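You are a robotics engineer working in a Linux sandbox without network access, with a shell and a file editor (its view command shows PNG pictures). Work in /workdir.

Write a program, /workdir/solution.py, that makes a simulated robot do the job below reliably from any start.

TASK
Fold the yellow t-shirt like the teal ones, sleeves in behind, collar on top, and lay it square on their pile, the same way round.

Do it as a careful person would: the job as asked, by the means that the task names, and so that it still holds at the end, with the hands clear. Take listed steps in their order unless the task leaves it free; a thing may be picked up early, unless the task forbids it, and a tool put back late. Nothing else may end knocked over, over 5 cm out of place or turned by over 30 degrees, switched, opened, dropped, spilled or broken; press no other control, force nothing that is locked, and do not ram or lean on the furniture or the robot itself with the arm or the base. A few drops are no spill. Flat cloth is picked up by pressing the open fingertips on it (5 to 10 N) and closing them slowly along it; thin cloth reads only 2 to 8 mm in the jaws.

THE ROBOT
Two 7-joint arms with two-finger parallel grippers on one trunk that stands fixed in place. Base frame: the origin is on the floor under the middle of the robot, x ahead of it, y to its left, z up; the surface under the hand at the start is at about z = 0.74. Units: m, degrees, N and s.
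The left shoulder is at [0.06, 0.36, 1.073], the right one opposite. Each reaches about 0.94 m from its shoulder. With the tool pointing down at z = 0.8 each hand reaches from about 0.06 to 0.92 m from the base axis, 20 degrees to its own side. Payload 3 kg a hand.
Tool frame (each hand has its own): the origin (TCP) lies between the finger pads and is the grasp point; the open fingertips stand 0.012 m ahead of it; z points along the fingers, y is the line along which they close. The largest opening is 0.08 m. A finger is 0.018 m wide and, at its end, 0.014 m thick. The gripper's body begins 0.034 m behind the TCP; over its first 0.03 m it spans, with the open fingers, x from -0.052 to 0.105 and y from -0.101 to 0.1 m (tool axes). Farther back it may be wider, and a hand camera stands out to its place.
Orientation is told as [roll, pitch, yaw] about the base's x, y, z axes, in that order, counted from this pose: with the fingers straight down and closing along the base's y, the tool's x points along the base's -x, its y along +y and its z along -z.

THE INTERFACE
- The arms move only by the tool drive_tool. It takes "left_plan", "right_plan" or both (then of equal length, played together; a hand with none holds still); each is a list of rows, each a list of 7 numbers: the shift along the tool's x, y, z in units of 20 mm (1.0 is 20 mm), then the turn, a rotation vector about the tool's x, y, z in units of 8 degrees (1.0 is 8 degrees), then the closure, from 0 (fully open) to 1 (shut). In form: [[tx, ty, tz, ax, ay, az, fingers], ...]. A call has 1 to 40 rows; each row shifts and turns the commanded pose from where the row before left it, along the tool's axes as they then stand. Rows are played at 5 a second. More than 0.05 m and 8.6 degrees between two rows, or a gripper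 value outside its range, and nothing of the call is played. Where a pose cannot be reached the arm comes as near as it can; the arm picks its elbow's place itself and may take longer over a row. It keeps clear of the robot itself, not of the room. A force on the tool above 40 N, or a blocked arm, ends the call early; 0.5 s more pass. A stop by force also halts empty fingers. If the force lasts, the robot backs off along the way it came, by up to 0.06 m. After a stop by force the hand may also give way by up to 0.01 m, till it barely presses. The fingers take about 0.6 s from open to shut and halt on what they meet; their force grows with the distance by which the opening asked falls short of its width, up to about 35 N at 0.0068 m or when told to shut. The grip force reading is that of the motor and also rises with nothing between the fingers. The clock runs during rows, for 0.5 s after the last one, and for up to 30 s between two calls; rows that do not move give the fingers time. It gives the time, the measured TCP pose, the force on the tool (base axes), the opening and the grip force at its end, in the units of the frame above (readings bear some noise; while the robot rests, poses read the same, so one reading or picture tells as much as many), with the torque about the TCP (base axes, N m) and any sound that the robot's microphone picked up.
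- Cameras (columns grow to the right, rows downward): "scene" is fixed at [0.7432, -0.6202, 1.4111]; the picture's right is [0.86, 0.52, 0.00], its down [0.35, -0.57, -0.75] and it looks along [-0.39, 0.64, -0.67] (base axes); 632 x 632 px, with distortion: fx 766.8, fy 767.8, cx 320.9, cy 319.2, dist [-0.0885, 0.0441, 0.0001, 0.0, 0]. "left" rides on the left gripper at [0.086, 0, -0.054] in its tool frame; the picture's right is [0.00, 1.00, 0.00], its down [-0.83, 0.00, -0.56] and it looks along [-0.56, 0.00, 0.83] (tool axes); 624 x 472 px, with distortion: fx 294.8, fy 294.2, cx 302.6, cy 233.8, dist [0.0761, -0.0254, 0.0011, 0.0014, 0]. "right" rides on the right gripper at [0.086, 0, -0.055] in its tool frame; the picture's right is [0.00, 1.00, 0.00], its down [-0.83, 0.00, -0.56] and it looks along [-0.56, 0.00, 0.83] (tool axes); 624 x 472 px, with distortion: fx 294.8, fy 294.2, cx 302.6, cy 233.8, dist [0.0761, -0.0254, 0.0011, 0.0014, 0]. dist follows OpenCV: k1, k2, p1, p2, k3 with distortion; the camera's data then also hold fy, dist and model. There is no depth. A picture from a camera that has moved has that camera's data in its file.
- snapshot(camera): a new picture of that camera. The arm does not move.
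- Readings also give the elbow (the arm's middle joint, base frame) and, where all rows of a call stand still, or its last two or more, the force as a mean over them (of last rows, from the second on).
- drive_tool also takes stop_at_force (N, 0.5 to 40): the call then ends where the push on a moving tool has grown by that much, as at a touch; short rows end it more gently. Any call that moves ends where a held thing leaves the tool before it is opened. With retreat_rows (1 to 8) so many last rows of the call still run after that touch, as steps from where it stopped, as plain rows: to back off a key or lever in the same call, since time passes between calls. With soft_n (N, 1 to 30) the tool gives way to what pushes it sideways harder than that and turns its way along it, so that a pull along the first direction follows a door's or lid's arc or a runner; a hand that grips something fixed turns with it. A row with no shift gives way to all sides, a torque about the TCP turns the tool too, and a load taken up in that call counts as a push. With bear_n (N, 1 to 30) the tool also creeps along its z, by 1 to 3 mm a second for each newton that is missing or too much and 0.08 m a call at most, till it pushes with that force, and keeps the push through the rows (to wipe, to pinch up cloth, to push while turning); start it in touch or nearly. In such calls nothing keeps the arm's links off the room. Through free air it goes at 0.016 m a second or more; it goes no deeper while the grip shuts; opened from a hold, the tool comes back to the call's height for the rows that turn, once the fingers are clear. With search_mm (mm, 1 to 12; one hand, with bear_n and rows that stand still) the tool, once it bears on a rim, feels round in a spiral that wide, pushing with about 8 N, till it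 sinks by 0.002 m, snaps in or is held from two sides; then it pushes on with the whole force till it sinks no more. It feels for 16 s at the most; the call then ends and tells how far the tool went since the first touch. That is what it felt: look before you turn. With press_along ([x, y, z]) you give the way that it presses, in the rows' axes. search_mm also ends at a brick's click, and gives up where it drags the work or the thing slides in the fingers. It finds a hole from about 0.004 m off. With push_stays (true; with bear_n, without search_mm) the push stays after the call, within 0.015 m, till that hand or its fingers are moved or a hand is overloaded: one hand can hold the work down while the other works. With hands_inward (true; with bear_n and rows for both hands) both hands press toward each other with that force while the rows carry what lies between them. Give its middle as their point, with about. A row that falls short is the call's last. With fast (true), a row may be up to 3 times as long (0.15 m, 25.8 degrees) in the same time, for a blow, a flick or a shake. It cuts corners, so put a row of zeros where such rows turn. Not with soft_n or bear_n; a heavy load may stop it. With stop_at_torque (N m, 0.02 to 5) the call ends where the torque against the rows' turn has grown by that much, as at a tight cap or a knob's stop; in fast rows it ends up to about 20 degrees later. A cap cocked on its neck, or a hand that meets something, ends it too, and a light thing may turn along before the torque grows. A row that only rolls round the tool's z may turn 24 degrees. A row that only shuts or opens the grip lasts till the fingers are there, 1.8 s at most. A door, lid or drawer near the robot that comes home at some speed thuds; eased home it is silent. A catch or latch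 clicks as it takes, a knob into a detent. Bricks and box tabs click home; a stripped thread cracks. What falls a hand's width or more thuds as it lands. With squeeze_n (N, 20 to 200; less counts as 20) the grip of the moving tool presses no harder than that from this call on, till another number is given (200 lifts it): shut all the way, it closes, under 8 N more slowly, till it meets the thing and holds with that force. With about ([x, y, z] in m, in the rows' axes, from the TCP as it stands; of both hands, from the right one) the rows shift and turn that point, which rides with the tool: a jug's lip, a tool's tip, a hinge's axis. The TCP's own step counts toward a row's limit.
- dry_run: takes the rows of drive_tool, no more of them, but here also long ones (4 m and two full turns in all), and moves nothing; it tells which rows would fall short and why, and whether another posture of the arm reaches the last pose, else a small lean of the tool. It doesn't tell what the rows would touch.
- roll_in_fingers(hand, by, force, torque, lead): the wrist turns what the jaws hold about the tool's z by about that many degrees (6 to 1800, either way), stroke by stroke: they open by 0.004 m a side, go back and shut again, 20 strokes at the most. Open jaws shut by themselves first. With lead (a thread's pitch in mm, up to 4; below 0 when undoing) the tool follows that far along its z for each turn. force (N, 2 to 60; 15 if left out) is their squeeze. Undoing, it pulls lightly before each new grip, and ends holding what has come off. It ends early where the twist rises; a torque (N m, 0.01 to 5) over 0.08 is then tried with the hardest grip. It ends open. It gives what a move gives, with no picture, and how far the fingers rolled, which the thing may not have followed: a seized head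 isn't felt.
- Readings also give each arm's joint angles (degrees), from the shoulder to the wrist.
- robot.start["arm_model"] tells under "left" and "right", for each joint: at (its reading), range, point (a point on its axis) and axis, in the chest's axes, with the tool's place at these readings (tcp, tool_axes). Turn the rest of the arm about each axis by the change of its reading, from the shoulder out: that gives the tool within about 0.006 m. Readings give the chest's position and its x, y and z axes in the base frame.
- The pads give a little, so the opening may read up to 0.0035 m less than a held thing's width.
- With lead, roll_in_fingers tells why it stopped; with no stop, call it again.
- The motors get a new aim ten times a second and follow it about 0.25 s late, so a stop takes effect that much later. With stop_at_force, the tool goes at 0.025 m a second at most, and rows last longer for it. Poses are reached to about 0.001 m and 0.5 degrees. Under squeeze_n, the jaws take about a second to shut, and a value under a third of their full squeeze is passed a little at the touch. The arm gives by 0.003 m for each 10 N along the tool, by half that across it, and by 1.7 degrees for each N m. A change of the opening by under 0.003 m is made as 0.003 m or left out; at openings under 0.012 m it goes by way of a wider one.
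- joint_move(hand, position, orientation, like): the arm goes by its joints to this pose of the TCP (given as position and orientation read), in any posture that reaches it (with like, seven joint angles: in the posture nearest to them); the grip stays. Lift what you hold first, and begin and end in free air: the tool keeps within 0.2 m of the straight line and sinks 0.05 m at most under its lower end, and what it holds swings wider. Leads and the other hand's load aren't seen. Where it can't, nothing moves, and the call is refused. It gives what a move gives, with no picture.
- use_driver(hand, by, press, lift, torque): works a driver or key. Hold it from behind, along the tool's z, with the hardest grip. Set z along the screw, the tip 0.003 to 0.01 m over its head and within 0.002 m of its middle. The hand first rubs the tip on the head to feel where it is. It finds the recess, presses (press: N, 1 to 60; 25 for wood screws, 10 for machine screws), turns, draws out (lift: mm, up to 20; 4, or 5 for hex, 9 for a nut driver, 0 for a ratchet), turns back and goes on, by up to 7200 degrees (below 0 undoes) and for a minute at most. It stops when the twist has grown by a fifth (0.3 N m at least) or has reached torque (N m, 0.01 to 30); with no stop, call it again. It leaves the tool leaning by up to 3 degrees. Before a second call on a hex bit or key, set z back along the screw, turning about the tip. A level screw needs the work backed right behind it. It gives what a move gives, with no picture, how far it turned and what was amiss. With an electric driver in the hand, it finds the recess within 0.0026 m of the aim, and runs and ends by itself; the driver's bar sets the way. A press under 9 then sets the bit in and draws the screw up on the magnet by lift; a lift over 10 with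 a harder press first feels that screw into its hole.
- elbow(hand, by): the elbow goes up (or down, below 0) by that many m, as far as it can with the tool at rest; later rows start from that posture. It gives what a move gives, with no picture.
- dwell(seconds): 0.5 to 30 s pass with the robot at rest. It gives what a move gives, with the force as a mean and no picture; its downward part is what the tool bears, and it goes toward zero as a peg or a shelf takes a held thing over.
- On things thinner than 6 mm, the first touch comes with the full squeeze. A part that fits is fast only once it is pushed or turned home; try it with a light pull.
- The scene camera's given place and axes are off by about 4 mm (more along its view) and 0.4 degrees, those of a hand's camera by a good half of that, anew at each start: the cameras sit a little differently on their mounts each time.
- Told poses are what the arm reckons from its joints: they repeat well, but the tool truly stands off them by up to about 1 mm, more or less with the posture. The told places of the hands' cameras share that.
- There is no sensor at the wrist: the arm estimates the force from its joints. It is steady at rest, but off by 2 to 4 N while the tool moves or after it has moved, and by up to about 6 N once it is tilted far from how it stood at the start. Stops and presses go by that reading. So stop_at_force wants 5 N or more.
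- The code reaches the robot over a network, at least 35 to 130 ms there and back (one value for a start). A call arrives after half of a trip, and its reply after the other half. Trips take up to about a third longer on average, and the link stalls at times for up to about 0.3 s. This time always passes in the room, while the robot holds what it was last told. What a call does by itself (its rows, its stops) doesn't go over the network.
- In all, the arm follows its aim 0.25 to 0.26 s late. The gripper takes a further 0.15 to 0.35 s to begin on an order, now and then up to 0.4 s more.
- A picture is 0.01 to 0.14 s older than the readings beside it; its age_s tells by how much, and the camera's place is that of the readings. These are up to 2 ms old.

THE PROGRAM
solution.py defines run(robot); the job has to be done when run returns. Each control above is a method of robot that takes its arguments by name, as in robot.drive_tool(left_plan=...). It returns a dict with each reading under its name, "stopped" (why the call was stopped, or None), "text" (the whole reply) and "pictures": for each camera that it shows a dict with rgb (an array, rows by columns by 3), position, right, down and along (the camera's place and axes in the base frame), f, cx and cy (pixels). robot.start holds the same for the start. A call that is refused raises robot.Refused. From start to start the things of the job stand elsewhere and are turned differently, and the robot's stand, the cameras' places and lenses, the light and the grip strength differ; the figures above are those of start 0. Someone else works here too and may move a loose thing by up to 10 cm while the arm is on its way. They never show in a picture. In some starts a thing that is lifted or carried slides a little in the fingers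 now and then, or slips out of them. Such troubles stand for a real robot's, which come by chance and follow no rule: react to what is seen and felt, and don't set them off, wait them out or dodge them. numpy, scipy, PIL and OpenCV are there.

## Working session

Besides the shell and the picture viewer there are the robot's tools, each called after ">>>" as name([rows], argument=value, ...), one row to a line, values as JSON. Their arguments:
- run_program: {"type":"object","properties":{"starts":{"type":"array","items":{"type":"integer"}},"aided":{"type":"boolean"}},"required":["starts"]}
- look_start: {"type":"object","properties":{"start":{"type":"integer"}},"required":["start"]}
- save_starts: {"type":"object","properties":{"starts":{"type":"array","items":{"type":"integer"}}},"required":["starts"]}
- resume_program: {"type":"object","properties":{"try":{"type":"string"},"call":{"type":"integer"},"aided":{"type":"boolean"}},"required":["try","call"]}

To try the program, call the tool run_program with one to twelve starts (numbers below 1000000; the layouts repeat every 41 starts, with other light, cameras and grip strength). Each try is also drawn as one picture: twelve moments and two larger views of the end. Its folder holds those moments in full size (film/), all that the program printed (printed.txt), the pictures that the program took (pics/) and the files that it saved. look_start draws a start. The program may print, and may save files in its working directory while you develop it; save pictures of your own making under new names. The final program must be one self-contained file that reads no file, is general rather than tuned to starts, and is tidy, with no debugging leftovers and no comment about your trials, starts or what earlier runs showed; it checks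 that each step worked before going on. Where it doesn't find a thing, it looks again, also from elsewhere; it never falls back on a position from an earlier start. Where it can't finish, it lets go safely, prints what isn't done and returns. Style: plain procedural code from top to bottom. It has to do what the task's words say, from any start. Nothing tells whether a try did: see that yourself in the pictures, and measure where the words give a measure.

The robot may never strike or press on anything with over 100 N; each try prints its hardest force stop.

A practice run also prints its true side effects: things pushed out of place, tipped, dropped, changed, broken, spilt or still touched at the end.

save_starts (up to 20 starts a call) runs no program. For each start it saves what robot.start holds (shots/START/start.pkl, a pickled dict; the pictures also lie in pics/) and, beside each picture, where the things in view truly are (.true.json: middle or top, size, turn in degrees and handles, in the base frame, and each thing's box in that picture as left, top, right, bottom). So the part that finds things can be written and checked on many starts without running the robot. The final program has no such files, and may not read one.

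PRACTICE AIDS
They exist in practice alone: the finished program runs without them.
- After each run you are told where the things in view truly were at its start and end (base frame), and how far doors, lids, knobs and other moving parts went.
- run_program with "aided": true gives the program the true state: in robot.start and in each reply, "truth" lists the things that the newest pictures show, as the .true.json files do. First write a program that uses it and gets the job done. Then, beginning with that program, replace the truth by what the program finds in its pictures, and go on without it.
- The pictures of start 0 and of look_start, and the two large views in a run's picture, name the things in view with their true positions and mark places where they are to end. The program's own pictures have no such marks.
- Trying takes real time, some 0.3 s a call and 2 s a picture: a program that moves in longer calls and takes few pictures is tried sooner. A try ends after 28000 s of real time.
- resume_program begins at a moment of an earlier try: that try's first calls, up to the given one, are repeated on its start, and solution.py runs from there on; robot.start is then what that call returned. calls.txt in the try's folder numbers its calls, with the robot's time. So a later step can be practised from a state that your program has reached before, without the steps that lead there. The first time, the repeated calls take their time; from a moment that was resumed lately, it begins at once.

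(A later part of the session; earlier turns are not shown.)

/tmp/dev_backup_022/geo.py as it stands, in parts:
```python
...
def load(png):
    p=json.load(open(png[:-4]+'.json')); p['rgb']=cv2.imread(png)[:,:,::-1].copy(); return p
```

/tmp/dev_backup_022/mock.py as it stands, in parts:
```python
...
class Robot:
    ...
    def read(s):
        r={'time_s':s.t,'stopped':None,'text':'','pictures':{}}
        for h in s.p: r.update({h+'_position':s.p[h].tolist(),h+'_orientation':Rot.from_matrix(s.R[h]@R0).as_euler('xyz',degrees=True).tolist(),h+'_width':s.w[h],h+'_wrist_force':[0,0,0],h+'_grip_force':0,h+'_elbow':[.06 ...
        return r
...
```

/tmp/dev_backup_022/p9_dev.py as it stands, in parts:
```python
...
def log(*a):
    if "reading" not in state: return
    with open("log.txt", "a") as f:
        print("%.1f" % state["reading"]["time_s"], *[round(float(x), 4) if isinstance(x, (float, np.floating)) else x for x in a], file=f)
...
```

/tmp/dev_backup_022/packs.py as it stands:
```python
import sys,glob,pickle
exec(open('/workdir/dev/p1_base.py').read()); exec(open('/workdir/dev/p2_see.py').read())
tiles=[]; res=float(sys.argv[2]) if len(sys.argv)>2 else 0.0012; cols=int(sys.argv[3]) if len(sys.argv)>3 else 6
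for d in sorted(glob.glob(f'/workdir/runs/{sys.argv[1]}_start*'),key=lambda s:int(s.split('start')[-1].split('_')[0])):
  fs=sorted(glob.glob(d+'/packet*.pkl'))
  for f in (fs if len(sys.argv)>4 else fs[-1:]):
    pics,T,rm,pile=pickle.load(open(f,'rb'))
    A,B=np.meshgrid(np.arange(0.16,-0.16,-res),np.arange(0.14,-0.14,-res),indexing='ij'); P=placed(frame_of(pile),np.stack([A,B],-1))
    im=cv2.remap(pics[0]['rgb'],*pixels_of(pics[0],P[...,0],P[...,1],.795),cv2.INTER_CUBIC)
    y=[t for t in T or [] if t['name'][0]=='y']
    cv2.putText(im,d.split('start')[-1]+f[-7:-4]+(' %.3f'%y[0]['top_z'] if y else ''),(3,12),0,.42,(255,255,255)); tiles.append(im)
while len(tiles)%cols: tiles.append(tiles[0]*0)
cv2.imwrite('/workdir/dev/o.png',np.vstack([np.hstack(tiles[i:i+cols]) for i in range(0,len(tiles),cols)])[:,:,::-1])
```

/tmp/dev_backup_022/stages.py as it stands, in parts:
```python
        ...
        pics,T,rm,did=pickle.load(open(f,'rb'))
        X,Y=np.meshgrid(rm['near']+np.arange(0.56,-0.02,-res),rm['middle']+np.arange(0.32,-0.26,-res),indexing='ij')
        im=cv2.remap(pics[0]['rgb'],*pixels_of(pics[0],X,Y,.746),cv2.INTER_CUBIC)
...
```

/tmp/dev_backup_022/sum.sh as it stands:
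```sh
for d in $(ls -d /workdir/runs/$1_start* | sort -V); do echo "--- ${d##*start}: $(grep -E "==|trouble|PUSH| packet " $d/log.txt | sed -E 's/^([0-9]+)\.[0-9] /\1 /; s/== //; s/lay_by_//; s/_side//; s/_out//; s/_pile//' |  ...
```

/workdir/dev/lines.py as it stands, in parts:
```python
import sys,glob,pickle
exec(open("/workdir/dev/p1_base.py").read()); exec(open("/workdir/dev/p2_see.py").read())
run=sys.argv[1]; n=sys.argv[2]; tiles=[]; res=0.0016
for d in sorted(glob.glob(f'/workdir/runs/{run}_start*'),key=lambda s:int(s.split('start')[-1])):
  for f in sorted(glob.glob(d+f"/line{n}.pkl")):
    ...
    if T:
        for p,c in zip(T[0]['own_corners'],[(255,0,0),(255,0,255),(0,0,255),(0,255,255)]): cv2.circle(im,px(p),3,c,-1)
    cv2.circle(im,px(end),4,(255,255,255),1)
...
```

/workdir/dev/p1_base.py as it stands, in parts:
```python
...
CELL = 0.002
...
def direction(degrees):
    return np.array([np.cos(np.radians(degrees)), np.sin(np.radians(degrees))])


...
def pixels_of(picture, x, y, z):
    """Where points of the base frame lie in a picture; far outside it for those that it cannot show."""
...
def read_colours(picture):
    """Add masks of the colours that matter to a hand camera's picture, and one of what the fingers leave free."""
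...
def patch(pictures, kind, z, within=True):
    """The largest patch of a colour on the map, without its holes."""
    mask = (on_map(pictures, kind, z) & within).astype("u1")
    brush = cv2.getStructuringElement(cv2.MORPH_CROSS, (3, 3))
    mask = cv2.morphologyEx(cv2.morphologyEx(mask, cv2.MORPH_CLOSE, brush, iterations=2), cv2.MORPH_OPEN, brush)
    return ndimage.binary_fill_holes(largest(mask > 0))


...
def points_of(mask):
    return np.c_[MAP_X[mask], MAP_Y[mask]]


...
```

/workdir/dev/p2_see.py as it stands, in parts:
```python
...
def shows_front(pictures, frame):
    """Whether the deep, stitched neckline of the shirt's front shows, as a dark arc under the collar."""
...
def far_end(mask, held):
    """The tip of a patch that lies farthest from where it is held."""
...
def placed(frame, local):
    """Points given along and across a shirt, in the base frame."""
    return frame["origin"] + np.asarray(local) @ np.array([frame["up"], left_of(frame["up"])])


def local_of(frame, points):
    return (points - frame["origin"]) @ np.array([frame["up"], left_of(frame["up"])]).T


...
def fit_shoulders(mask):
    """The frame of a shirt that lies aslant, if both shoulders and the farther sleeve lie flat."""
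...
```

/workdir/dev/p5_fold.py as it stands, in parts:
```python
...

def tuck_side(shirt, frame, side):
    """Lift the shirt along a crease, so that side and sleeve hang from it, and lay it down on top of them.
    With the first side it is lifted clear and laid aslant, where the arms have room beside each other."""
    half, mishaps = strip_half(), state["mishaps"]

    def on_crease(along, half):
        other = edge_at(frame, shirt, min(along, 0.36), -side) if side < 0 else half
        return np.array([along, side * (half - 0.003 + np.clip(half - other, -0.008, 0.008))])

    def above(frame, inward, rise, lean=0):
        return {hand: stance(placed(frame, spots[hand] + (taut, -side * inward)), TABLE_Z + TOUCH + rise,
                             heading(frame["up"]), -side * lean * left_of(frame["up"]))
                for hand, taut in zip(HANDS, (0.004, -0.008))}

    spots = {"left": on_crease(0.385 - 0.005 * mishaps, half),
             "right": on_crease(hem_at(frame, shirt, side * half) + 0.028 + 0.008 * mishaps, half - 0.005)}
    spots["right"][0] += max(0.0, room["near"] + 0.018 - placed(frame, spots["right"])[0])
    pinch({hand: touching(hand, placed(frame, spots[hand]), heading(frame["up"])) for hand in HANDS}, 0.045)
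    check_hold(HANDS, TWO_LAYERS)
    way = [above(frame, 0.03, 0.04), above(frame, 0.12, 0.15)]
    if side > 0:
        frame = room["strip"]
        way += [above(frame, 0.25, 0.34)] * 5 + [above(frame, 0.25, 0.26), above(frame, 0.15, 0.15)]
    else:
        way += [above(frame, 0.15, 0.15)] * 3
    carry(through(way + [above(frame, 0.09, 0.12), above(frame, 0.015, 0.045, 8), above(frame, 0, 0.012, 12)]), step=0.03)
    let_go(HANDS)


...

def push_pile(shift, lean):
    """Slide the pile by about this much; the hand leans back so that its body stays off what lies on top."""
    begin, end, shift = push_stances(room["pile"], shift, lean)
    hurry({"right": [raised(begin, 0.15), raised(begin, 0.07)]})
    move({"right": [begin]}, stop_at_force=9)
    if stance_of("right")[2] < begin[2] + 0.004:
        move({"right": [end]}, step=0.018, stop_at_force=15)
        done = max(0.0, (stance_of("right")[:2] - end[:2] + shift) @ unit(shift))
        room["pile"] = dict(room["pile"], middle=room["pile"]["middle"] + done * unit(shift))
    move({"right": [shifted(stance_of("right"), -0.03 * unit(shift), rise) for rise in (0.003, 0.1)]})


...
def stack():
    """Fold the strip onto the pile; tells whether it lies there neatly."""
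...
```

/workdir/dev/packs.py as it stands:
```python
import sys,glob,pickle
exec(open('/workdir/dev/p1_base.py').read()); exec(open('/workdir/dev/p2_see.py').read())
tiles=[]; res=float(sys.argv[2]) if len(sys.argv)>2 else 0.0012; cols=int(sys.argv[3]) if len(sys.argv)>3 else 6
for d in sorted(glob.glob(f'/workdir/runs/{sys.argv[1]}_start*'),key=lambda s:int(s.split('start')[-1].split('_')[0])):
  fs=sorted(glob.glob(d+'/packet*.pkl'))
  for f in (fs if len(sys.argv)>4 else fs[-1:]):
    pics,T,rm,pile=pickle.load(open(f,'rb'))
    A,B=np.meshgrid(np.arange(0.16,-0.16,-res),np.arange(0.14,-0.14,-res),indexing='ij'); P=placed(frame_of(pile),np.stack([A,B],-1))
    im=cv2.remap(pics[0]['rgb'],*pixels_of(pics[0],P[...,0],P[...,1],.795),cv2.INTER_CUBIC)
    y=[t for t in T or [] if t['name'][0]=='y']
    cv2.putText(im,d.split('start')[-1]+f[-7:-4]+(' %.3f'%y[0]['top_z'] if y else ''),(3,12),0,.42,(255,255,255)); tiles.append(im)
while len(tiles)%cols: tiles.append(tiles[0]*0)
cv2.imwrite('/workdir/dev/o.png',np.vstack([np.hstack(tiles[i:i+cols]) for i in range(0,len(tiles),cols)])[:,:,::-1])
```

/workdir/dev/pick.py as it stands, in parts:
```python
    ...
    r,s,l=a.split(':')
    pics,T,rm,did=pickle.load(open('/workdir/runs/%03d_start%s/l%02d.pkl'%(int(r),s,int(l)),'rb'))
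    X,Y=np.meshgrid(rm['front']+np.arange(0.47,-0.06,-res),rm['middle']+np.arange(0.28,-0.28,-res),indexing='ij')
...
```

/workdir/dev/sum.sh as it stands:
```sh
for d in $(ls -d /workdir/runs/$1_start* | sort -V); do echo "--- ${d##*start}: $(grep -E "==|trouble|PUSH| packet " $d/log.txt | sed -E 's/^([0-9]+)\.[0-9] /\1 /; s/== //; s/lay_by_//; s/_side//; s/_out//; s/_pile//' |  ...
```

>>> run_program(starts=[1,12,27,39,30,28,7,15,17,26,19,10], aided=true)

```text
start 1: the program ran to its end; ended at 347 s after 209 calls; force stops 0; side effects: none; picture: runs/024_start1/film.png
truly, at the start (base frame, m): yellow t-shirt middle [0.674, 0.009, 0.766], its own corners (two of the hem, then the upper outer ends) [[0.691, 0.002, 0.741], [0.661, 0.061, 0.741], [0.642, 0.099, 0.745], [0.735, -0.068, 0.741]], the middle of its top edge [0.682, 0.124, 0.741], 24% lying open; folded t-shirt middle [0.685, -0.34, 0.771], turned -89.0 degrees; folded t-shirt middle [0.695, -0.337, 0.75], turned -92.0 degrees
truly, at the end (base frame, m): yellow t-shirt middle [0.677, -0.342, 0.794], its own corners (two of the hem, then the upper outer ends) [[0.741, -0.28, 0.789], [0.715, -0.417, 0.793], [0.764, -0.333, 0.789], [0.73, -0.345, 0.785]], the middle of its top edge [0.805, -0.33, 0.777], 32% lying open
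The t-shirt lies folded on the pile.

start 12: the program ran to its end; ended at 384 s after 220 calls; force stops 0; side effects: tee pile was pushed out of place; picture: runs/024_start12/film.png
truly, at the start (base frame, m): yellow t-shirt middle [0.746, -0.176, 0.766], its own corners (two of the hem, then the upper outer ends) [[0.765, -0.18, 0.741], [0.723, -0.127, 0.741], [0.697, -0.094, 0.745], [0.822, -0.24, 0.741]], the middle of its top edge [0.731, -0.062, 0.741], 24% lying open; folded t-shirt middle [0.672, -0.52, 0.771], turned -72.0 degrees; folded t-shirt middle [0.681, -0.509, 0.75], turned -75.0 degrees
truly, at the end (base frame, m): yellow t-shirt middle [0.605, -0.349, 0.796], its own corners (two of the hem, then the upper outer ends) [[0.644, -0.29, 0.784], [0.672, -0.37, 0.787], [0.655, -0.295, 0.792], [0.666, -0.347, 0.783]], the middle of its top edge [0.722, -0.31, 0.783], 31% lying open; folded t-shirt middle [0.612, -0.349, 0.771], turned -69.0 degrees; folded t-shirt middle [0.623, -0.35, 0.75], turned -70.0 degrees
LIMIT

start 27: the program ran to its end; ended at 382 s after 236 calls; force stops 0; side effects: tee pile was pushed out of place; picture: runs/024_start27/film.png
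truly, at the start (base frame, m): yellow t-shirt middle [0.677, -0.015, 0.766], its own corners (two of the hem, then the upper outer ends) [[0.692, -0.027, 0.741], [0.675, 0.038, 0.741], [0.663, 0.079, 0.745], [0.721, -0.104, 0.741]], the middle of its top edge [0.707, 0.096, 0.741], 24% lying open; folded t-shirt middle [0.724, -0.351, 0.771], turned -111.0 degrees; folded t-shirt middle [0.734, -0.348, 0.75], turned -113.0 degrees
truly, at the end (base frame, m): yellow t-shirt middle [0.655, 0.175, 0.747], its own corners (two of the hem, then the upper outer ends) [[0.467, 0.051, 0.742], [0.508, -0.008, 0.742], [0.705, 0.276, 0.747], [0.779, 0.211, 0.742]], the middle of its top edge [0.803, 0.3, 0.742], 53% lying open; folded t-shirt middle [0.596, -0.309, 0.771], turned -108.0 degrees; folded t-shirt middle [0.605, -0.306, 0.75], turned -111.0 degrees
LIMIT

start 39: the program ran to its end; ended at 359 s after 205 calls; force stops 0; side effects: none; picture: runs/024_start39/film.png
truly, at the start (base frame, m): yellow t-shirt middle [0.709, -0.059, 0.766], its own corners (two of the hem, then the upper outer ends) [[0.725, -0.069, 0.741], [0.703, -0.006, 0.741], [0.69, 0.034, 0.745], [0.758, -0.145, 0.741]], the middle of its top edge [0.733, 0.053, 0.741], 24% lying open; folded t-shirt middle [0.798, -0.442, 0.771], turned -78.0 degrees; folded t-shirt middle [0.809, -0.43, 0.75], turned -80.0 degrees
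truly, at the end (base frame, m): yellow t-shirt middle [0.804, -0.437, 0.794], its own corners (two of the hem, then the upper outer ends) [[0.859, -0.381, 0.784], [0.887, -0.47, 0.79], [0.869, -0.389, 0.789], [0.876, -0.432, 0.784]], the middle of its top edge [0.92, -0.413, 0.774], 30% lying open
The t-shirt lies folded on the pile.

start 30: the program ran to its end; ended at 382 s after 228 calls; force stops 0; side effects: child tee is still touched; picture: runs/024_start30/film.png
truly, at the start (base frame, m): yellow t-shirt middle [0.713, -0.059, 0.766], its own corners (two of the hem, then the upper outer ends) [[0.732, -0.064, 0.741], [0.691, -0.01, 0.741], [0.665, 0.023, 0.745], [0.788, -0.124, 0.741]], the middle of its top edge [0.699, 0.055, 0.741], 24% lying open; folded t-shirt middle [0.651, -0.306, 0.771], turned -75.0 degrees; folded t-shirt middle [0.661, -0.294, 0.75], turned -78.0 degrees
truly, at the end (base frame, m): yellow t-shirt middle [0.583, 0.124, 0.76], its own corners (two of the hem, then the upper outer ends) [[0.555, 0.088, 0.741], [0.574, 0.268, 0.742], [0.546, 0.321, 0.742], [0.573, -0.143, 0.804]], the middle of its top edge [0.493, 0.091, 0.742], 41% lying open; folded t-shirt middle [0.651, -0.306, 0.771], turned -75.0 degrees; folded t-shirt middle [0.661, -0.294, 0.75], turned -78.0 degrees
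LIMIT

start 28: the program ran to its end; ended at 383 s after 206 calls; force stops 0; side effects: tee pile was pushed out of place; child tee is still touched; picture: runs/024_start28/film.png
truly, at the start (base frame, m): yellow t-shirt middle [0.709, -0.185, 0.766], its own corners (two of the hem, then the upper outer ends) [[0.728, -0.184, 0.741], [0.673, -0.146, 0.741], [0.639, -0.122, 0.745], [0.8, -0.226, 0.741]], the middle of its top edge [0.662, -0.08, 0.741], 24% lying open; folded t-shirt middle [0.585, -0.573, 0.771], turned -116.0 degrees; folded t-shirt middle [0.594, -0.569, 0.75], turned -118.0 degrees
truly, at the end (base frame, m): yellow t-shirt middle [0.547, -0.272, 0.793], its own corners (two of the hem, then the upper outer ends) [[0.632, -0.256, 0.79], [0.573, -0.348, 0.799], [0.625, -0.271, 0.797], [0.615, -0.304, 0.787]], the middle of its top edge [0.655, -0.324, 0.778], 29% lying open; folded t-shirt middle [0.549, -0.272, 0.771], turned -113.0 degrees; folded t-shirt middle [0.553, -0.275, 0.75], turned -114.0 degrees
LIMIT

start 7: the program ran to its end; ended at 383 s after 217 calls; force stops 0; side effects: tee pile was pushed out of place; child tee is still touched; picture: runs/024_start7/film.png
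truly, at the start (base frame, m): yellow t-shirt middle [0.652, -0.051, 0.766], its own corners (two of the hem, then the upper outer ends) [[0.667, -0.064, 0.741], [0.654, 0.002, 0.741], [0.646, 0.043, 0.745], [0.69, -0.143, 0.741]], the middle of its top edge [0.691, 0.057, 0.741], 24% lying open; folded t-shirt middle [0.663, -0.52, 0.771], turned -61.0 degrees; folded t-shirt middle [0.669, -0.516, 0.75], turned -63.0 degrees
truly, at the end (base frame, m): yellow t-shirt middle [0.688, -0.273, 0.93], its own corners (two of the hem, then the upper outer ends) [[0.65, -0.246, 0.844], [0.7, -0.306, 0.842], [0.669, -0.238, 0.864], [0.689, -0.285, 0.857]], the middle of its top edge [0.704, -0.269, 0.811], 10% lying open; folded t-shirt middle [0.564, -0.35, 0.771], turned -59.0 degrees; folded t-shirt middle [0.572, -0.352, 0.75], turned -59.0 degrees
LIMIT

start 15: the program ran to its end; ended at 388 s after 223 calls; force stops 0; side effects: tee pile was pushed out of place; child tee is still touched; picture: runs/024_start15/film.png
truly, at the start (base frame, m): yellow t-shirt middle [0.643, -0.044, 0.766], its own corners (two of the hem, then the upper outer ends) [[0.657, -0.057, 0.741], [0.646, 0.009, 0.741], [0.639, 0.051, 0.745], [0.678, -0.137, 0.741]], the middle of its top edge [0.685, 0.063, 0.741], 24% lying open; folded t-shirt middle [0.623, -0.485, 0.771], turned -57.0 degrees; folded t-shirt middle [0.628, -0.48, 0.75], turned -60.0 degrees
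truly, at the end (base frame, m): yellow t-shirt middle [0.6, 0.173, 0.749], its own corners (two of the hem, then the upper outer ends) [[0.409, 0.087, 0.742], [0.498, 0.009, 0.741], [0.652, 0.268, 0.757], [0.668, 0.193, 0.741]], the middle of its top edge [0.725, 0.291, 0.742], 46% lying open; folded t-shirt middle [0.581, -0.318, 0.771], turned -54.0 degrees; folded t-shirt middle [0.585, -0.322, 0.75], turned -55.0 degrees
LIMIT

start 17: the program ran to its end; ended at 283 s after 175 calls; force stops 0; side effects: none; picture: runs/024_start17/film.png
truly, at the start (base frame, m): yellow t-shirt middle [0.589, -0.127, 0.766], its own corners (two of the hem, then the upper outer ends) [[0.608, -0.125, 0.741], [0.553, -0.087, 0.741], [0.519, -0.063, 0.745], [0.68, -0.167, 0.741]], the middle of its top edge [0.542, -0.022, 0.741], 24% lying open; folded t-shirt middle [0.652, -0.575, 0.771], turned -73.0 degrees; folded t-shirt middle [0.662, -0.564, 0.75], turned -76.0 degrees
truly, at the end (base frame, m): yellow t-shirt middle [0.65, -0.588, 0.794], its own corners (two of the hem, then the upper outer ends) [[0.675, -0.5, 0.787], [0.739, -0.639, 0.787], [0.714, -0.54, 0.784], [0.707, -0.549, 0.785]], the middle of its top edge [0.77, -0.556, 0.78], 32% lying open
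The t-shirt lies folded on the pile.

start 26: the program ran to its end; ended at 295 s after 180 calls; force stops 0; side effects: none; picture: runs/024_start26/film.png
truly, at the start (base frame, m): yellow t-shirt middle [0.574, -0.169, 0.766], its own corners (two of the hem, then the upper outer ends) [[0.593, -0.173, 0.741], [0.551, -0.12, 0.741], [0.525, -0.088, 0.745], [0.65, -0.233, 0.741]], the middle of its top edge [0.559, -0.055, 0.741], 24% lying open; folded t-shirt middle [0.439, -0.517, 0.771], turned -56.0 degrees; folded t-shirt middle [0.444, -0.512, 0.75], turned -59.0 degrees
truly, at the end (base frame, m): yellow t-shirt middle [0.435, -0.527, 0.796], its own corners (two of the hem, then the upper outer ends) [[0.462, -0.417, 0.792], [0.521, -0.511, 0.795], [0.449, -0.455, 0.801], [0.484, -0.513, 0.787]], the middle of its top edge [0.521, -0.46, 0.783], 28% lying open; folded t-shirt middle [0.439, -0.521, 0.771], turned -52.0 degrees; folded t-shirt middle [0.441, -0.524, 0.75], turned -53.0 degrees
The t-shirt lies folded on the pile.

start 19: the program ran to its end; ended at 380 s after 207 calls; force stops 0; side effects: child tee is still touched; picture: runs/024_start19/film.png
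truly, at the start (base frame, m): yellow t-shirt middle [0.584, -0.199, 0.766], its own corners (two of the hem, then the upper outer ends) [[0.602, -0.203, 0.741], [0.56, -0.151, 0.741], [0.533, -0.118, 0.745], [0.66, -0.262, 0.741]], the middle of its top edge [0.567, -0.085, 0.741], 24% lying open; folded t-shirt middle [0.545, -0.658, 0.771], turned -117.0 degrees; folded t-shirt middle [0.553, -0.654, 0.75], turned -120.0 degrees
truly, at the end (base frame, m): yellow t-shirt middle [0.606, 0.012, 0.965], its own corners (two of the hem, then the upper outer ends) [[0.638, -0.06, 0.896], [0.609, -0.218, 1.088], [0.636, -0.095, 0.757], [0.609, 0.171, 1.086]], the middle of its top edge [0.634, 0.144, 0.865], 22% lying open
LIMIT

start 10: the program ran to its end; ended at 383 s after 220 calls; force stops 0; side effects: tee pile was pushed out of place; child tee is still touched; picture: runs/024_start10/film.png
truly, at the start (base frame, m): yellow t-shirt middle [0.688, 0.064, 0.766], its own corners (two of the hem, then the upper outer ends) [[0.706, 0.058, 0.741], [0.669, 0.114, 0.741], [0.646, 0.149, 0.745], [0.758, -0.007, 0.741]], the middle of its top edge [0.682, 0.178, 0.741], 24% lying open; folded t-shirt middle [0.742, -0.311, 0.771], turned -74.0 degrees; folded t-shirt middle [0.752, -0.3, 0.75], turned -76.0 degrees
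truly, at the end (base frame, m): yellow t-shirt middle [0.707, -0.216, 0.796], its own corners (two of the hem, then the upper outer ends) [[0.771, -0.149, 0.798], [0.795, -0.236, 0.789], [0.771, -0.166, 0.788], [0.735, -0.197, 0.792]], the middle of its top edge [0.817, -0.17, 0.781], 28% lying open; folded t-shirt middle [0.71, -0.212, 0.771], turned -71.0 degrees; folded t-shirt middle [0.721, -0.211, 0.75], turned -72.0 degrees
LIMIT
```

```bash
cd /workdir && sed -i 's/s\/_pile\/\/'"'"'/s\/_pile\/\/; s\/ \\{.*\/\/'"'"'/' dev/sum.sh; sh dev/sum.sh 024; sed -i "s/rm\['middle'\]+np.arange(0.32,-0.26,-res)/np.arange(0.4,-0.22,-res)/" dev/stages.py;  python3 dev/stages.py 024 all 1:12 0.0045 11
```

```text
--- 1: 8 open;53 open;103 open;147 open;195 shoulders;221 tuck;248 tuck;273 push;293 fold_onto;323 packet [0.314 0.951 1.187 0.433 0.224 0.   ];323 push;343 packet [0.268 0.759 1.064 0.444 0.241 0.   ];
--- 7: 7 open;61 open;116 open;164 shoulders;186 shoulders;207 open;261 shoulders;283 tuck;310 tuck;336 push;359 fold_onto;
--- 10: 8 open;60 open;110 open;153 open;209 open;267 shoulders;288 tuck;316 tuck;340 push;357 fold_onto;
--- 12: 8 open;60 open;107 open;156 shoulders;177 tuck;198 open;248 shoulders;274 tuck;302 tuck;329 push;352 fold_onto;382 packet [0.056 0.588 0.954 0.386 0.571 0.   ];382 push;
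--- 15: 7 open;55 open;103 open;156 open;205 open;260 shoulders;280 tuck;309 tuck;335 push;351 push;371 fold_onto;
--- 17: 7 open;60 open;111 shoulders;130 tuck;159 shoulders;159 trouble the cloth lies out of the right hand's reach;159 set_down;164 shoulders;164 trouble the cloth lies out of the right hand's reach;164 set_down;170 tuck;195 push;218 fold_onto;222 trouble stopped in row 10 (left hand): the arm was blocked (arm near the oth;222 set_down;227 fold_onto;257 packet [0.093 1.075 1.153 0.574 0.239 0.   ];257 push;278 packet [0.051 0.651 0.933 0.631 0.44  0.   ];
--- 19: 8 open;62 open;115 open;170 open;220 open;279 open;335 open;
--- 26: 10 open;60 open;106 shoulders;127 tuck;156 tuck;182 push;200 push;224 fold_onto;253 packet [0.234 0.384 0.276 0.827 0.2   0.   ];253 push;273 push;291 packet [0.224 0.3   0.267 0.472 0.225 0.   ];
--- 27: 8 open;53 open;105 open;153 open;205 shoulders;226 shoulders;247 open;298 shoulders;319 tuck;343 tuck;364 push;381 push;
--- 28: 8 open;62 open;107 shoulders;128 tuck;153 tuck;180 open;235 shoulders;257 tuck;288 tuck;309 push;334 push;355 fold_onto;
--- 30: 7 open;59 open;108 open;152 open;199 open;245 open;295 open;351 open;
--- 39: 8 open;54 open;85 trouble the left hand has not got the cloth;85 set_down;91 open;141 open;196 shoulders;222 tuck;248 tuck;273 push;300 fold_onto;331 packet [0.412 0.212 0.293 1.298 0.123 0.   ];331 push;355 packet [0.285 0.001 0.356 0.984 0.114 0.   ];
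```

View /workdir/dev/o.png

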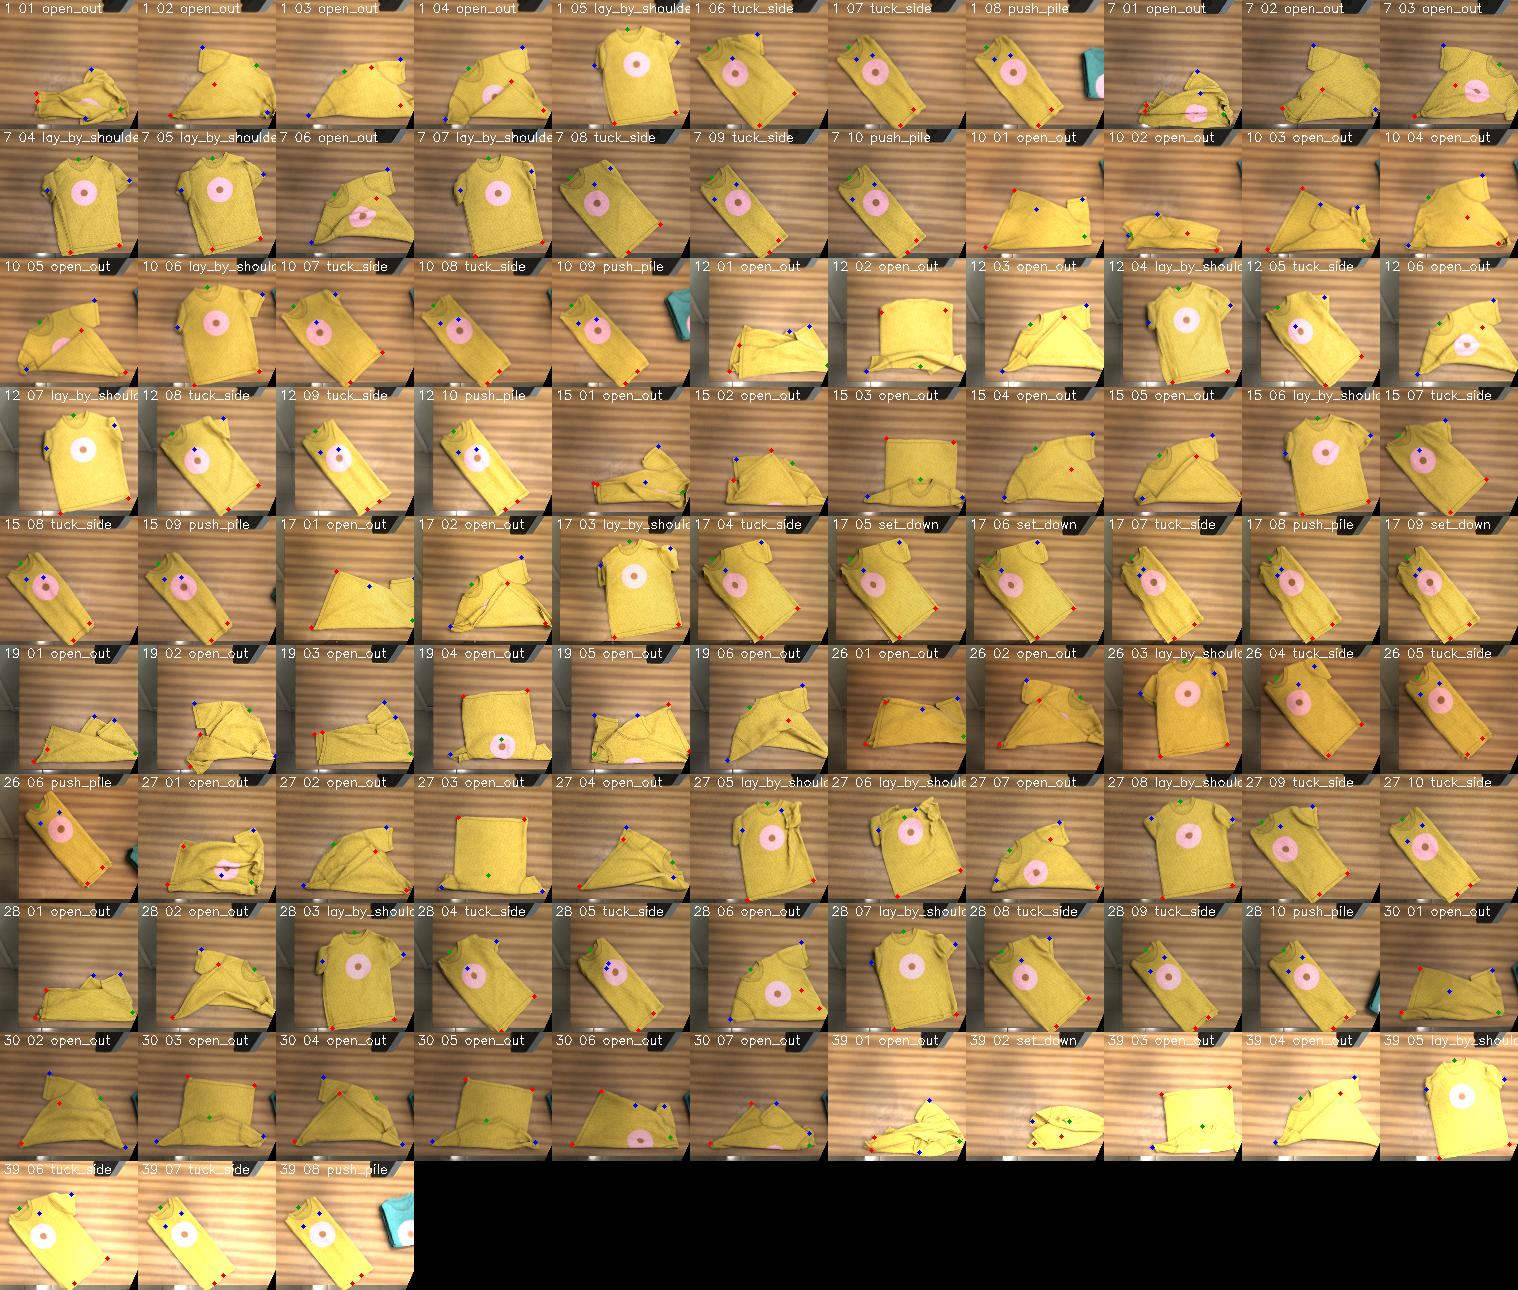

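```bash
cd /workdir && python3 dev/packs.py 024 0.001 5; grep " packet " runs/024_*/log.txt runs/022_*/log.txt | sed -E "s/runs.//; s/.log.txt:/ /; s/\{.*'length'/L/; s/([0-9]\.[0-9]{3})[0-9]+/\1/g"; sh() { awk -v a=$2 -v b=$3 '$1>=a && $1<=b' runs/024_start$1/log.txt | cut -c1-${4:-330}; echo; }; sh 17 218 240 230; for s in 1 12 17 28 26 39 7 27; do echo "-- $s"; grep -E "^[0-9.]* (strip|flat)|== " runs/024_start$s/log.txt | awk '/== /{p=($3!="open_out"); next} p' | awk '!/ [2-9]\.[0-9]| [0-9][0-9]\.[0-9]|\[[2-9]/' | cut -c1-100; done
```

```text
024_start1 323.9 packet [0.314 0.951 1.187 0.433 0.224 0.   ] L: 0.235, 'width': 0.209} [-0.    -0.006] 4.141
024_start1 343.4 packet [0.268 0.759 1.064 0.444 0.241 0.   ] L: 0.234, 'width': 0.205} [ 0.    -0.006] 3.768
024_start12 382.7 packet [0.056 0.588 0.954 0.386 0.571 0.   ] L: 0.231, 'width': 0.202} [0.004 0.006] -3.394
024_start17 257.1 packet [0.093 1.075 1.153 0.574 0.239 0.   ] L: 0.227, 'width': 0.212} [ 0.003 -0.006] 3.258
024_start17 278.8 packet [0.051 0.651 0.933 0.631 0.44  0.   ] L: 0.228, 'width': 0.202} [ 0.003 -0.005] 3.250
024_start26 253.9 packet [0.234 0.384 0.276 0.827 0.2   0.   ] L: 0.218, 'width': 0.175} [0.003 0.   ] -0.082
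024_start26 291.5 packet [0.224 0.3   0.267 0.472 0.225 0.   ] L: 0.218, 'width': 0.177} [0.003 0.001] -0.025
024_start39 331.5 packet [0.412 0.212 0.293 1.298 0.123 0.   ] L: 0.216, 'width': 0.181} [ 0.005 -0.002] 0.571
024_start39 355.1 packet [0.285 0.001 0.356 0.984 0.114 0.   ] L: 0.219, 'width': 0.186} [ 0.006 -0.003] 0.300
022_start1 222.7 packet [0.083 0.509 0.5   0.36  0.25  0.   ] L: 0.227, 'width': 0.199} [-0.002 -0.   ] 0.959
022_start1 249.6 packet [0.106 0.357 0.478 0.355 0.34  0.   ] L: 0.227, 'width': 0.196} [-0.003 -0.001] 1.245
022_start26 287.6 packet [0.3   0.327 0.225 0.616 0.288 0.   ] L: 0.217, 'width': 0.177} [0.002 0.003] -0.774
022_start26 317.0 packet [0.22  0.331 0.261 0.352 0.279 0.   ] L: 0.218, 'width': 0.176} [0.002 0.002] -0.670
022_start31 251.6 packet [0.45  0.136 0.396 0.384 0.005 0.   ] L: 0.214, 'width': 0.188} [ 0.004 -0.001] 1.437
022_start31 283.4 packet [0.407 0.147 0.369 0.349 0.109 0.   ] L: 0.215, 'width': 0.189} [ 0.003 -0.   ] 1.148
022_start39 255.7 packet [0.5   0.501 0.819 0.573 0.071 0.   ] L: 0.214, 'width': 0.197} [ 0.003 -0.004] 3.038
022_start39 272.0 packet [0.509 0.472 0.778 0.398 0.042 0.   ] L: 0.214, 'width': 0.196} [ 0.003 -0.004] 2.904
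022_start5 295.1 packet [0.409 0.096 0.597 0.436 0.168 0.   ] L: 0.215, 'width': 0.182} [ 0.008 -0.003] -3.566
022_start5 312.7 packet [0.411 0.06  0.622 0.3   0.132 0.   ] L: 0.215, 'width': 0.183} [ 0.008 -0.003] -3.698
218.1     5 fast l [0.428 0.221 1.168] [ 0. -8.  0.] w80.0 F[-1. -2. -1.] r [ 0.427 -0.122  1.172] [ 0. -8.  0.] w80.0 F[ 0.  0. -2.] 
218.1 LOOK 8 (0.774, 0.54)
218.1 strip [0.084 0.512 0.863 0.932] 0.1927
218.1 == fold_onto_pile
222.5     10 fast l [0.446 0.209 0.765] [-55.   5.  -7.] w54.9 F[ 0. -2.  0.] r [0.539 0.078 0.764] [125.  -5.   7.] w54.9 F[ 0. -0. -1.] stopped in row 10 (left hand): the arm was blocked (arm near the other arm); the commanded p
222.5 trouble stopped in row 10 (left hand): the arm was blocked (arm near the other arm); the commanded pose is now the measured one
222.5 == set_down
223.2     1 l [0.446 0.211 0.772] [-55.   5.  -7.] w54.9 F[-0. -2. -2.] r [0.54  0.077 0.771] [125.  -5.   7.] w54.9 F[ 0. -0. -2.] 
224.6     3 l [0.441 0.216 0.822] [-55.   5.  -7.] w54.9 F[ 0. -1. -0.] r [0.544 0.071 0.822] [125.  -5.   7.] w54.9 F[ 0. -1. -2.] 
227.1     9 fast l [0.428 0.221 1.17 ] [-0. -8.  0.] w80.0 F[ 0. -2.  0.] r [ 0.427 -0.12   1.169] [-0. -8. -0.] w80.0 F[-0. -0. -2.] 
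227.1 LOOK 9 (0.774, 0.54)
227.1 strip [0.091 0.559 0.839 0.967] 0.1913
227.1 == fold_onto_pile
230.3     10 fast l [0.447 0.207 0.765] [-55.   5.  -7.] w54.9 F[-1. -1.  1.] r [0.539 0.08  0.765] [126.  -5.   7.] w54.9 F[-1. -0. -1.] 

-- 1
221.4 flat 0 [0.541 0.526 0.3   0.183 0.   ] [ 0.257 -0.005]
248.1 flat 1 [0.577 0.55  0.697 0.186 0.683] [ 0.259 -0.011]
270.3 strip [0.026 0.435 0.252 0.307] 0.1771
293.4 strip [0.031 0.431 0.283 0.332] 0.1773
-- 12
177.3 flat 0 [0.867 0.839 0.335 0.09  0.   ] [ 0.267 -0.001]
198.2 flat 1 [0.533 0.297 0.686 0.585 1.054] [ 0.262 -0.011]
274.9 flat 0 [0.82  0.551 0.131 0.157 0.   ] [ 0.26  -0.002]
302.0 flat 1 [0.402 0.251 0.435 0.303 0.636] [ 0.255 -0.004]
325.7 strip [0.128 0.104 0.48  0.345] 0.1656
352.7 strip [0.09  0.13  0.437 0.35 ] 0.165
-- 17
130.7 flat 0 [0.826 0.641 0.548 0.238 0.   ] [0.269 0.009]
159.0 flat 1 [0.279 0.233 0.298 0.253 1.011] [0.267 0.002]
164.6 flat 1 [0.302 0.25  0.232 0.324 1.113] [0.266 0.002]
170.0 flat 1 [0.267 0.259 0.298 0.234 0.983] [0.267 0.002]
192.2 strip [0.079 0.562 0.818 0.94 ] 0.1916
218.1 strip [0.084 0.512 0.863 0.932] 0.1927
227.1 strip [0.091 0.559 0.839 0.967] 0.1913
-- 28
128.7 flat 0 [0.512 0.719 0.434 0.468 0.   ] [ 0.265 -0.007]
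153.9 flat 1 [0.666 0.513 0.648 0.588 0.571] [ 0.263 -0.01 ]
180.1 strip [0.212 1.225 0.44  0.367] 0.1794
257.3 flat 0 [0.415 0.65  0.279 0.428 0.   ] [ 0.258 -0.002]
288.3 flat 1 [0.232 0.232 0.205 0.433 0.215] [ 0.26  -0.003]
306.1 strip [0.028 0.74  0.176 0.104] 0.1711
355.1 strip [0.014 0.73  0.231 0.094] 0.171
-- 26
127.3 flat 0 [0.557 0.407 0.419 0.274 0.   ] [0.269 0.002]
156.0 flat 1 [0.764 0.609 0.063 0.573 0.329] [0.261 0.   ]
180.1 strip [0.357 0.338 0.2   0.519] 0.1694
224.0 strip [0.378 0.334 0.222 0.569] 0.1691
-- 39
222.7 flat 0 [0.589 0.624 0.254 0.087 0.   ] [0.258 0.003]
248.4 flat 1 [0.216 0.182 0.228 0.282 0.297] [0.258 0.001]
270.4 strip [0.01  0.281 0.225 0.211] 0.1734
300.1 strip [0.022 0.293 0.269 0.249] 0.1732
-- 7
186.0 flat 0 [1.058 0.826 0.233 0.277 0.   ] [0.266 0.   ]
207.3 flat 0 [1.056 0.796 0.524 0.171 0.   ] [0.27  0.001]
283.8 flat 0 [0.476 0.477 0.328 0.211 0.   ] [ 0.258 -0.005]
310.8 flat 1 [0.199 0.198 0.397 0.296 0.426] [ 0.256 -0.006]
332.8 strip [0.093 0.524 0.192 0.327] 0.1673
359.8 strip [0.096 0.521 0.212 0.306] 0.168
-- 27
226.3 flat 0 [0.66  1.38  0.312 0.539 0.   ] [0.259 0.005]
319.9 flat 0 [0.442 0.315 0.107 0.015 0.   ] [0.26 0.  ]
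343.4 flat 1 [0.234 0.25  0.162 0.285 0.428] [ 0.259 -0.   ]
361.5 strip [0.139 0.227 0.384 0.475] 0.1806
```

View /workdir/dev/o.png

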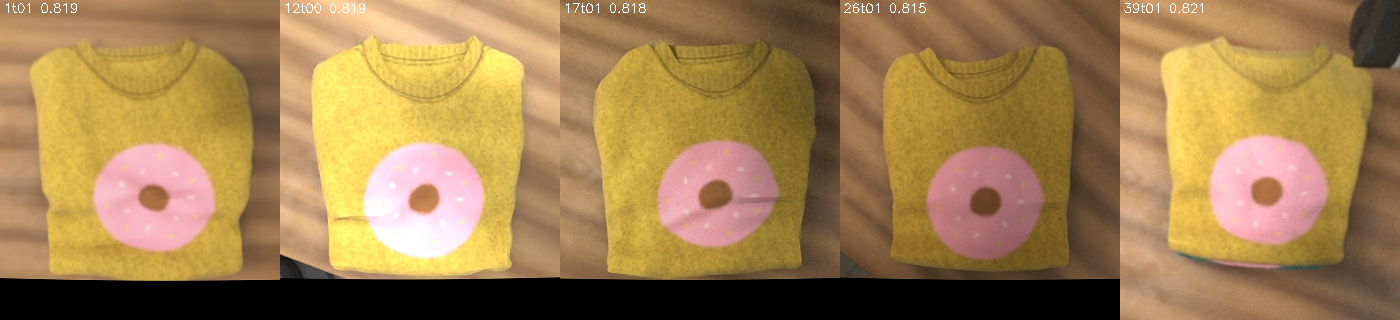

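```bash
cd /workdir && cat > dev/t8.py <<'EOF'
import pickle,glob,sys,re,os
exec(open('/workdir/dev/p1_base.py').read()); exec(open('/workdir/dev/p2_see.py').read())
N=['hA','hB','sA','sB','nk']; rows=[]
for run in sys.argv[1:]:
 for d in sorted(glob.glob(f'/workdir/runs/{run}_start*')):
  fs=sorted(glob.glob(d+'/l*.pkl'),key=os.path.getmtime)
  seq=[];n=0;ev=[]
  for l in open(d+'/log.txt'):
      if 'LOOK' in l: ev.append(d+'/l%02d.pkl'%int(l.split()[2]))
      elif re.search(r'fast [lr] \[[^\]]*1\.0[34]\d? ?\] \[[^\]]*\] w[78]\d\.\d F\[[^\]]*\] *$',l): ev.append(d+'/line%02d.pkl'%n); n+=1
  for a,b in zip(ev,ev[1:]):
    if 'line' not in a or 'line' in b or not os.path.exists(a): continue
    pics,T,rm,held=pickle.load(open(a,'rb')); p=[read_colours(pics[0])]
    line=patch(p,'shirt',.748); e=far_end(line,held); T=[t for t in T if t['name'][0]=='y'][0]
    P=np.array(T['own_corners']+[T['neck']])[:,:2]; dh=np.linalg.norm(P-held,axis=1); de=np.linalg.norm(P-e['at'],axis=1)
    c=points_of(line); r=np.linalg.norm(c-e['at'],axis=1)
    pics,T2,rm,did=pickle.load(open(b,'rb')); pics=[read_colours(q) for q in pics]; sh=patch(pics,'shirt',.746); fr=fit_shoulders(sh)
    res='--' if not fr else 'TU' if shows_front(pics,fr) else 'TD'
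    away=np.linalg.norm(c-held,axis=1)
    rows.append('%s %2.0f L%.3f %s%3.0f a%3.0f w%3.0f %s %s'%(N[dh.argmin()],1000*dh.min(),np.linalg.norm(e['at']-held),N[de.argmin()],1000*de.min(),360*(r<.036).sum()*CELL**2/np.pi/.036**2,1000*(away>away.max()-.03).sum()*CELL**2/.03,res,a[15:17]+':'+d.split('start')[-1]+':'+a[-6:-4]))
rows.sort(key=lambda r:(r[0],r.split('L')[1]))
h=(len(rows)+1)//2
for a,b in zip(rows[:h],rows[h:]+['']): print(a,' | ',b)
EOF
python3 dev/t8.py 022 024
```

```text
hA 80 L0.364 sA 13 a122 w 56 -- 22:12:00  |  nk 12 L0.414 hA 21 a128 w 45 -- 22:31:00
hB 12 L0.372 sB 54 a126 w112 -- 24:10:01  |  nk  6 L0.421 hA 13 a151 w 68 -- 24:12:00
hA 29 L0.375 sA 20 a118 w 50 TD 24:10:03  |  nk  8 L0.421 hA 27 a145 w 65 -- 22:27:00
hB 21 L0.382 sB 18 a126 w108 TU 22:31:01  |  nk 15 L0.422 hA 17 a149 w 51 -- 24:30:00
hA 17 L0.384 nk 23 a111 w 66 -- 22:5:01  |  nk  8 L0.423 hA  2 a121 w 59 -- 24:28:00
hA 16 L0.393 sA  5 a117 w 46 TD 24:27:01  |  nk 13 L0.423 hA 14 a154 w 59 -- 22:7:00
hB 18 L0.394 sB 20 a106 w 39 TU 22:17:01  |  nk 50 L0.434 hB 23 a147 w 85 TD 22:6:02
hB 20 L0.397 sB  1 a140 w 65 TU 22:15:02  |  nk 12 L0.435 hA  4 a129 w 66 -- 24:19:00
hB 25 L0.398 nk 55 a127 w 72 -- 24:19:04  |  nk 15 L0.437 hA  6 a125 w 54 -- 24:17:00
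hB 41 L0.399 nk 41 a128 w 74 -- 22:6:00  |  nk  8 L0.437 hA  9 a130 w 65 -- 24:26:00
hB 29 L0.400 nk 15 a145 w 65 -- 22:12:01  |  nk  4 L0.437 hA 19 a160 w 96 -- 22:7:02
hB 21 L0.408 sB 10 a107 w 44 TU 22:1:01  |  nk 13 L0.443 hA  5 a125 w 50 -- 22:17:00
hB 32 L0.408 sB 13 a169 w165 TU 24:28:02  |  sB 14 L0.294 hA 32 a160 w 61 -- 22:7:01
hB 17 L0.415 sB 11 a148 w150 TU 22:17:02  |  sB 102 L0.310 sA  5 a118 w 47 TD 22:26:00
hB 20 L0.422 nk 66 a146 w 64 -- 24:30:05  |  sB 22 L0.329 hB 23 a136 w 46 -- 24:19:01
hA 19 L0.422 sA 13 a 86 w 27 TD 24:15:03  |  sB 23 L0.342 sA 19 a140 w 89 -- 22:5:00
hA 16 L0.432 nk 25 a121 w 50 -- 24:30:06  |  sA 24 L0.351 hB120 a120 w 45 -- 22:6:01
hB 25 L0.436 sB 16 a149 w 84 TU 24:17:01  |  sB 19 L0.356 hB  6 a119 w 45 -- 22:15:00
hB 14 L0.437 sB110 a165 w107 -- 22:27:03  |  sB 20 L0.378 hB 18 a103 w 62 TD 24:7:01
hA  5 L0.448 sA 94 a138 w 83 TD 22:12:02  |  sA 25 L0.382 sB 15 a105 w 38 -- 24:39:02
hB 15 L0.449 nk 62 a164 w118 TU 22:17:03  |  sA 34 L0.387 hA 36 a118 w 40 TU 22:39:01
hB 18 L0.449 sB  5 a129 w 53 TU 22:7:03  |  sB 16 L0.391 hB 10 a121 w 48 TU 24:1:03
hB 11 L0.454 sB 70 a184 w153 TU 22:15:03  |  sB 14 L0.392 hB  9 a101 w 37 TD 24:1:01
hA 11 L0.455 sA 72 a149 w 64 -- 22:27:02  |  sB 12 L0.394 hB 32 a 90 w 47 TD 24:39:01
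hB 19 L0.461 sB  9 a112 w 64 TU 22:30:02  |  sA  8 L0.397 hA  4 a147 w 63 TU 22:5:02
hB  5 L0.461 sB 62 a180 w130 TU 24:27:04  |  sA  3 L0.397 sB 18 a111 w 37 -- 24:15:02
hB 13 L0.465 sB  4 a127 w 54 TD 24:30:01  |  sB  7 L0.400 sA  2 a120 w 45 -- 24:27:02
hA 16 L0.466 sA 71 a158 w 72 TU 24:27:03  |  sA 22 L0.407 hA  5 a116 w 41 TU 22:26:02
hB 15 L0.470 sB  4 a133 w 63 TU 24:12:03  |  sA 22 L0.410 hA 27 a124 w 38 TU 22:6:03
hB 14 L0.472 sB  2 a133 w 73 TD 24:30:03  |  sB 20 L0.412 hB  6 a109 w 36 TU 22:12:03
hB 15 L0.472 sB  2 a147 w 71 TD 22:27:05  |  sB 20 L0.412 hB  9 a139 w 81 TU 24:10:04
hB  7 L0.472 sB 10 a107 w 53 TU 24:12:02  |  sA 20 L0.420 hA  5 a108 w 39 TU 24:7:02
hB 15 L0.474 sB 10 a150 w 85 TU 24:7:03  |  sB  5 L0.421 hB  5 a109 w 40 TD 22:26:01
hB 16 L0.481 sB  5 a137 w 70 TU 24:39:03  |  sB 15 L0.422 hB  4 a114 w 37 TU 24:15:04
hA 21 L0.491 sA  3 a129 w 75 TD 24:19:05  |  sA 24 L0.430 hA 70 a139 w 92 TD 24:1:02
nk 30 L0.316 hA 10 a126 w 53 -- 22:15:01  |  sB 18 L0.430 hB 58 a157 w154 TD 24:15:01
nk 11 L0.327 hA 13 a162 w 84 -- 24:27:00  |  sB 19 L0.433 hB  6 a123 w 44 TD 22:39:00
nk 10 L0.330 hA 63 a178 w133 -- 24:15:00  |  sB 19 L0.440 hB 38 a154 w 73 -- 22:27:01
nk 34 L0.359 hB 60 a164 w103 -- 24:1:00  |  sA 20 L0.445 sB 21 a118 w 58 -- 24:30:04
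nk 13 L0.372 hB  5 a120 w 39 -- 24:10:02  |  sB 19 L0.447 sA 11 a127 w103 -- 24:19:03
nk 14 L0.376 hA 44 a132 w 52 -- 24:7:00  |  sA 19 L0.451 hA 16 a152 w 70 TU 24:26:01
nk 21 L0.388 hB 51 a155 w 66 -- 24:39:00  |  sA 20 L0.458 sB 13 a 90 w 27 -- 24:30:02
nk 17 L0.399 hB 14 a166 w107 -- 24:19:02  |  sA 14 L0.460 sB  9 a102 w 66 -- 22:27:04
nk 10 L0.410 hA 19 a149 w 67 -- 22:30:00  |  sA 20 L0.465 sB 19 a118 w 57 -- 24:12:01
nk 14 L0.411 hA  3 a 98 w 37 -- 24:10:00  |  sA 19 L0.476 hA  3 a115 w 37 TU 22:30:01
nk 17 L0.411 hA 28 a117 w 37 -- 22:1:00  |  sA 18 L0.492 hA  6 a114 w 38 TU 24:28:01
```

```bash
cd /workdir && cat > dev/pick.py <<'EOF'
import sys,pickle
exec(open('/workdir/dev/p1_base.py').read()); exec(open('/workdir/dev/p2_see.py').read())
# usage: pick.py res cols run:start:look ...
res=float(sys.argv[1]); cols=int(sys.argv[2]); tiles=[]
for a in sys.argv[3:]:
    r,s,l=a.split(':')
    pics,T,rm,did=pickle.load(open('/workdir/runs/%03d_start%s/l%02d.pkl'%(int(r),s,int(l)),'rb'))
    fr=rm.get('strip' if did in('tuck_side','push_pile') else 'flat' if did[:3]=='lay' else '',{'origin':np.array([rm['front']-.03,rm['middle']]),'up':direction(0)})
    A,B=np.meshgrid(np.arange(0.47,-0.04,-res),np.arange(0.14 if did=='tuck_side' else .25,-0.25,-res),indexing='ij'); P=placed(fr,np.stack([A,B],-1))
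    p=min(pics,key=lambda p:(p['rgb'][...,0]>240).mean())
    im=cv2.remap(p['rgb'],*pixels_of(p,P[...,0],P[...,1],.746),cv2.INTER_CUBIC)
    if T:
        for p,c in zip(T['own_corners']+[T['neck']],[(255,0,0)]*2+[(0,0,255)]*2+[(0,160,0)]):
            q=local_of(fr,np.array(p[:2])); cv2.circle(im,(int((B[0,0]-q[1])/res),int((A[0,0]-q[0])/res)),2,c,-1)
    cv2.putText(im,a+' '+did,(3,12),0,.42,(255,255,255)); tiles.append(im)
rows=[np.hstack(tiles[i:i+cols]) for i in range(0,len(tiles),cols)]; w=max(r.shape[1] for r in rows)
cv2.imwrite('/workdir/dev/o.png',np.vstack([np.pad(r,((0,0),(0,w-r.shape[1]),(0,0))) for r in rows])[:,:,::-1])
EOF
python3 dev/pick.py 0.0018 6 24:17:3 24:17:4 24:17:7 24:28:3 24:28:4 24:28:5 24:12:4 24:12:5 24:1:5 24:1:6 24:1:7 22:27:6; grep -h "blocked" runs/024_start17/calls.txt | cut -c1-600
```

```text
(no output)
```

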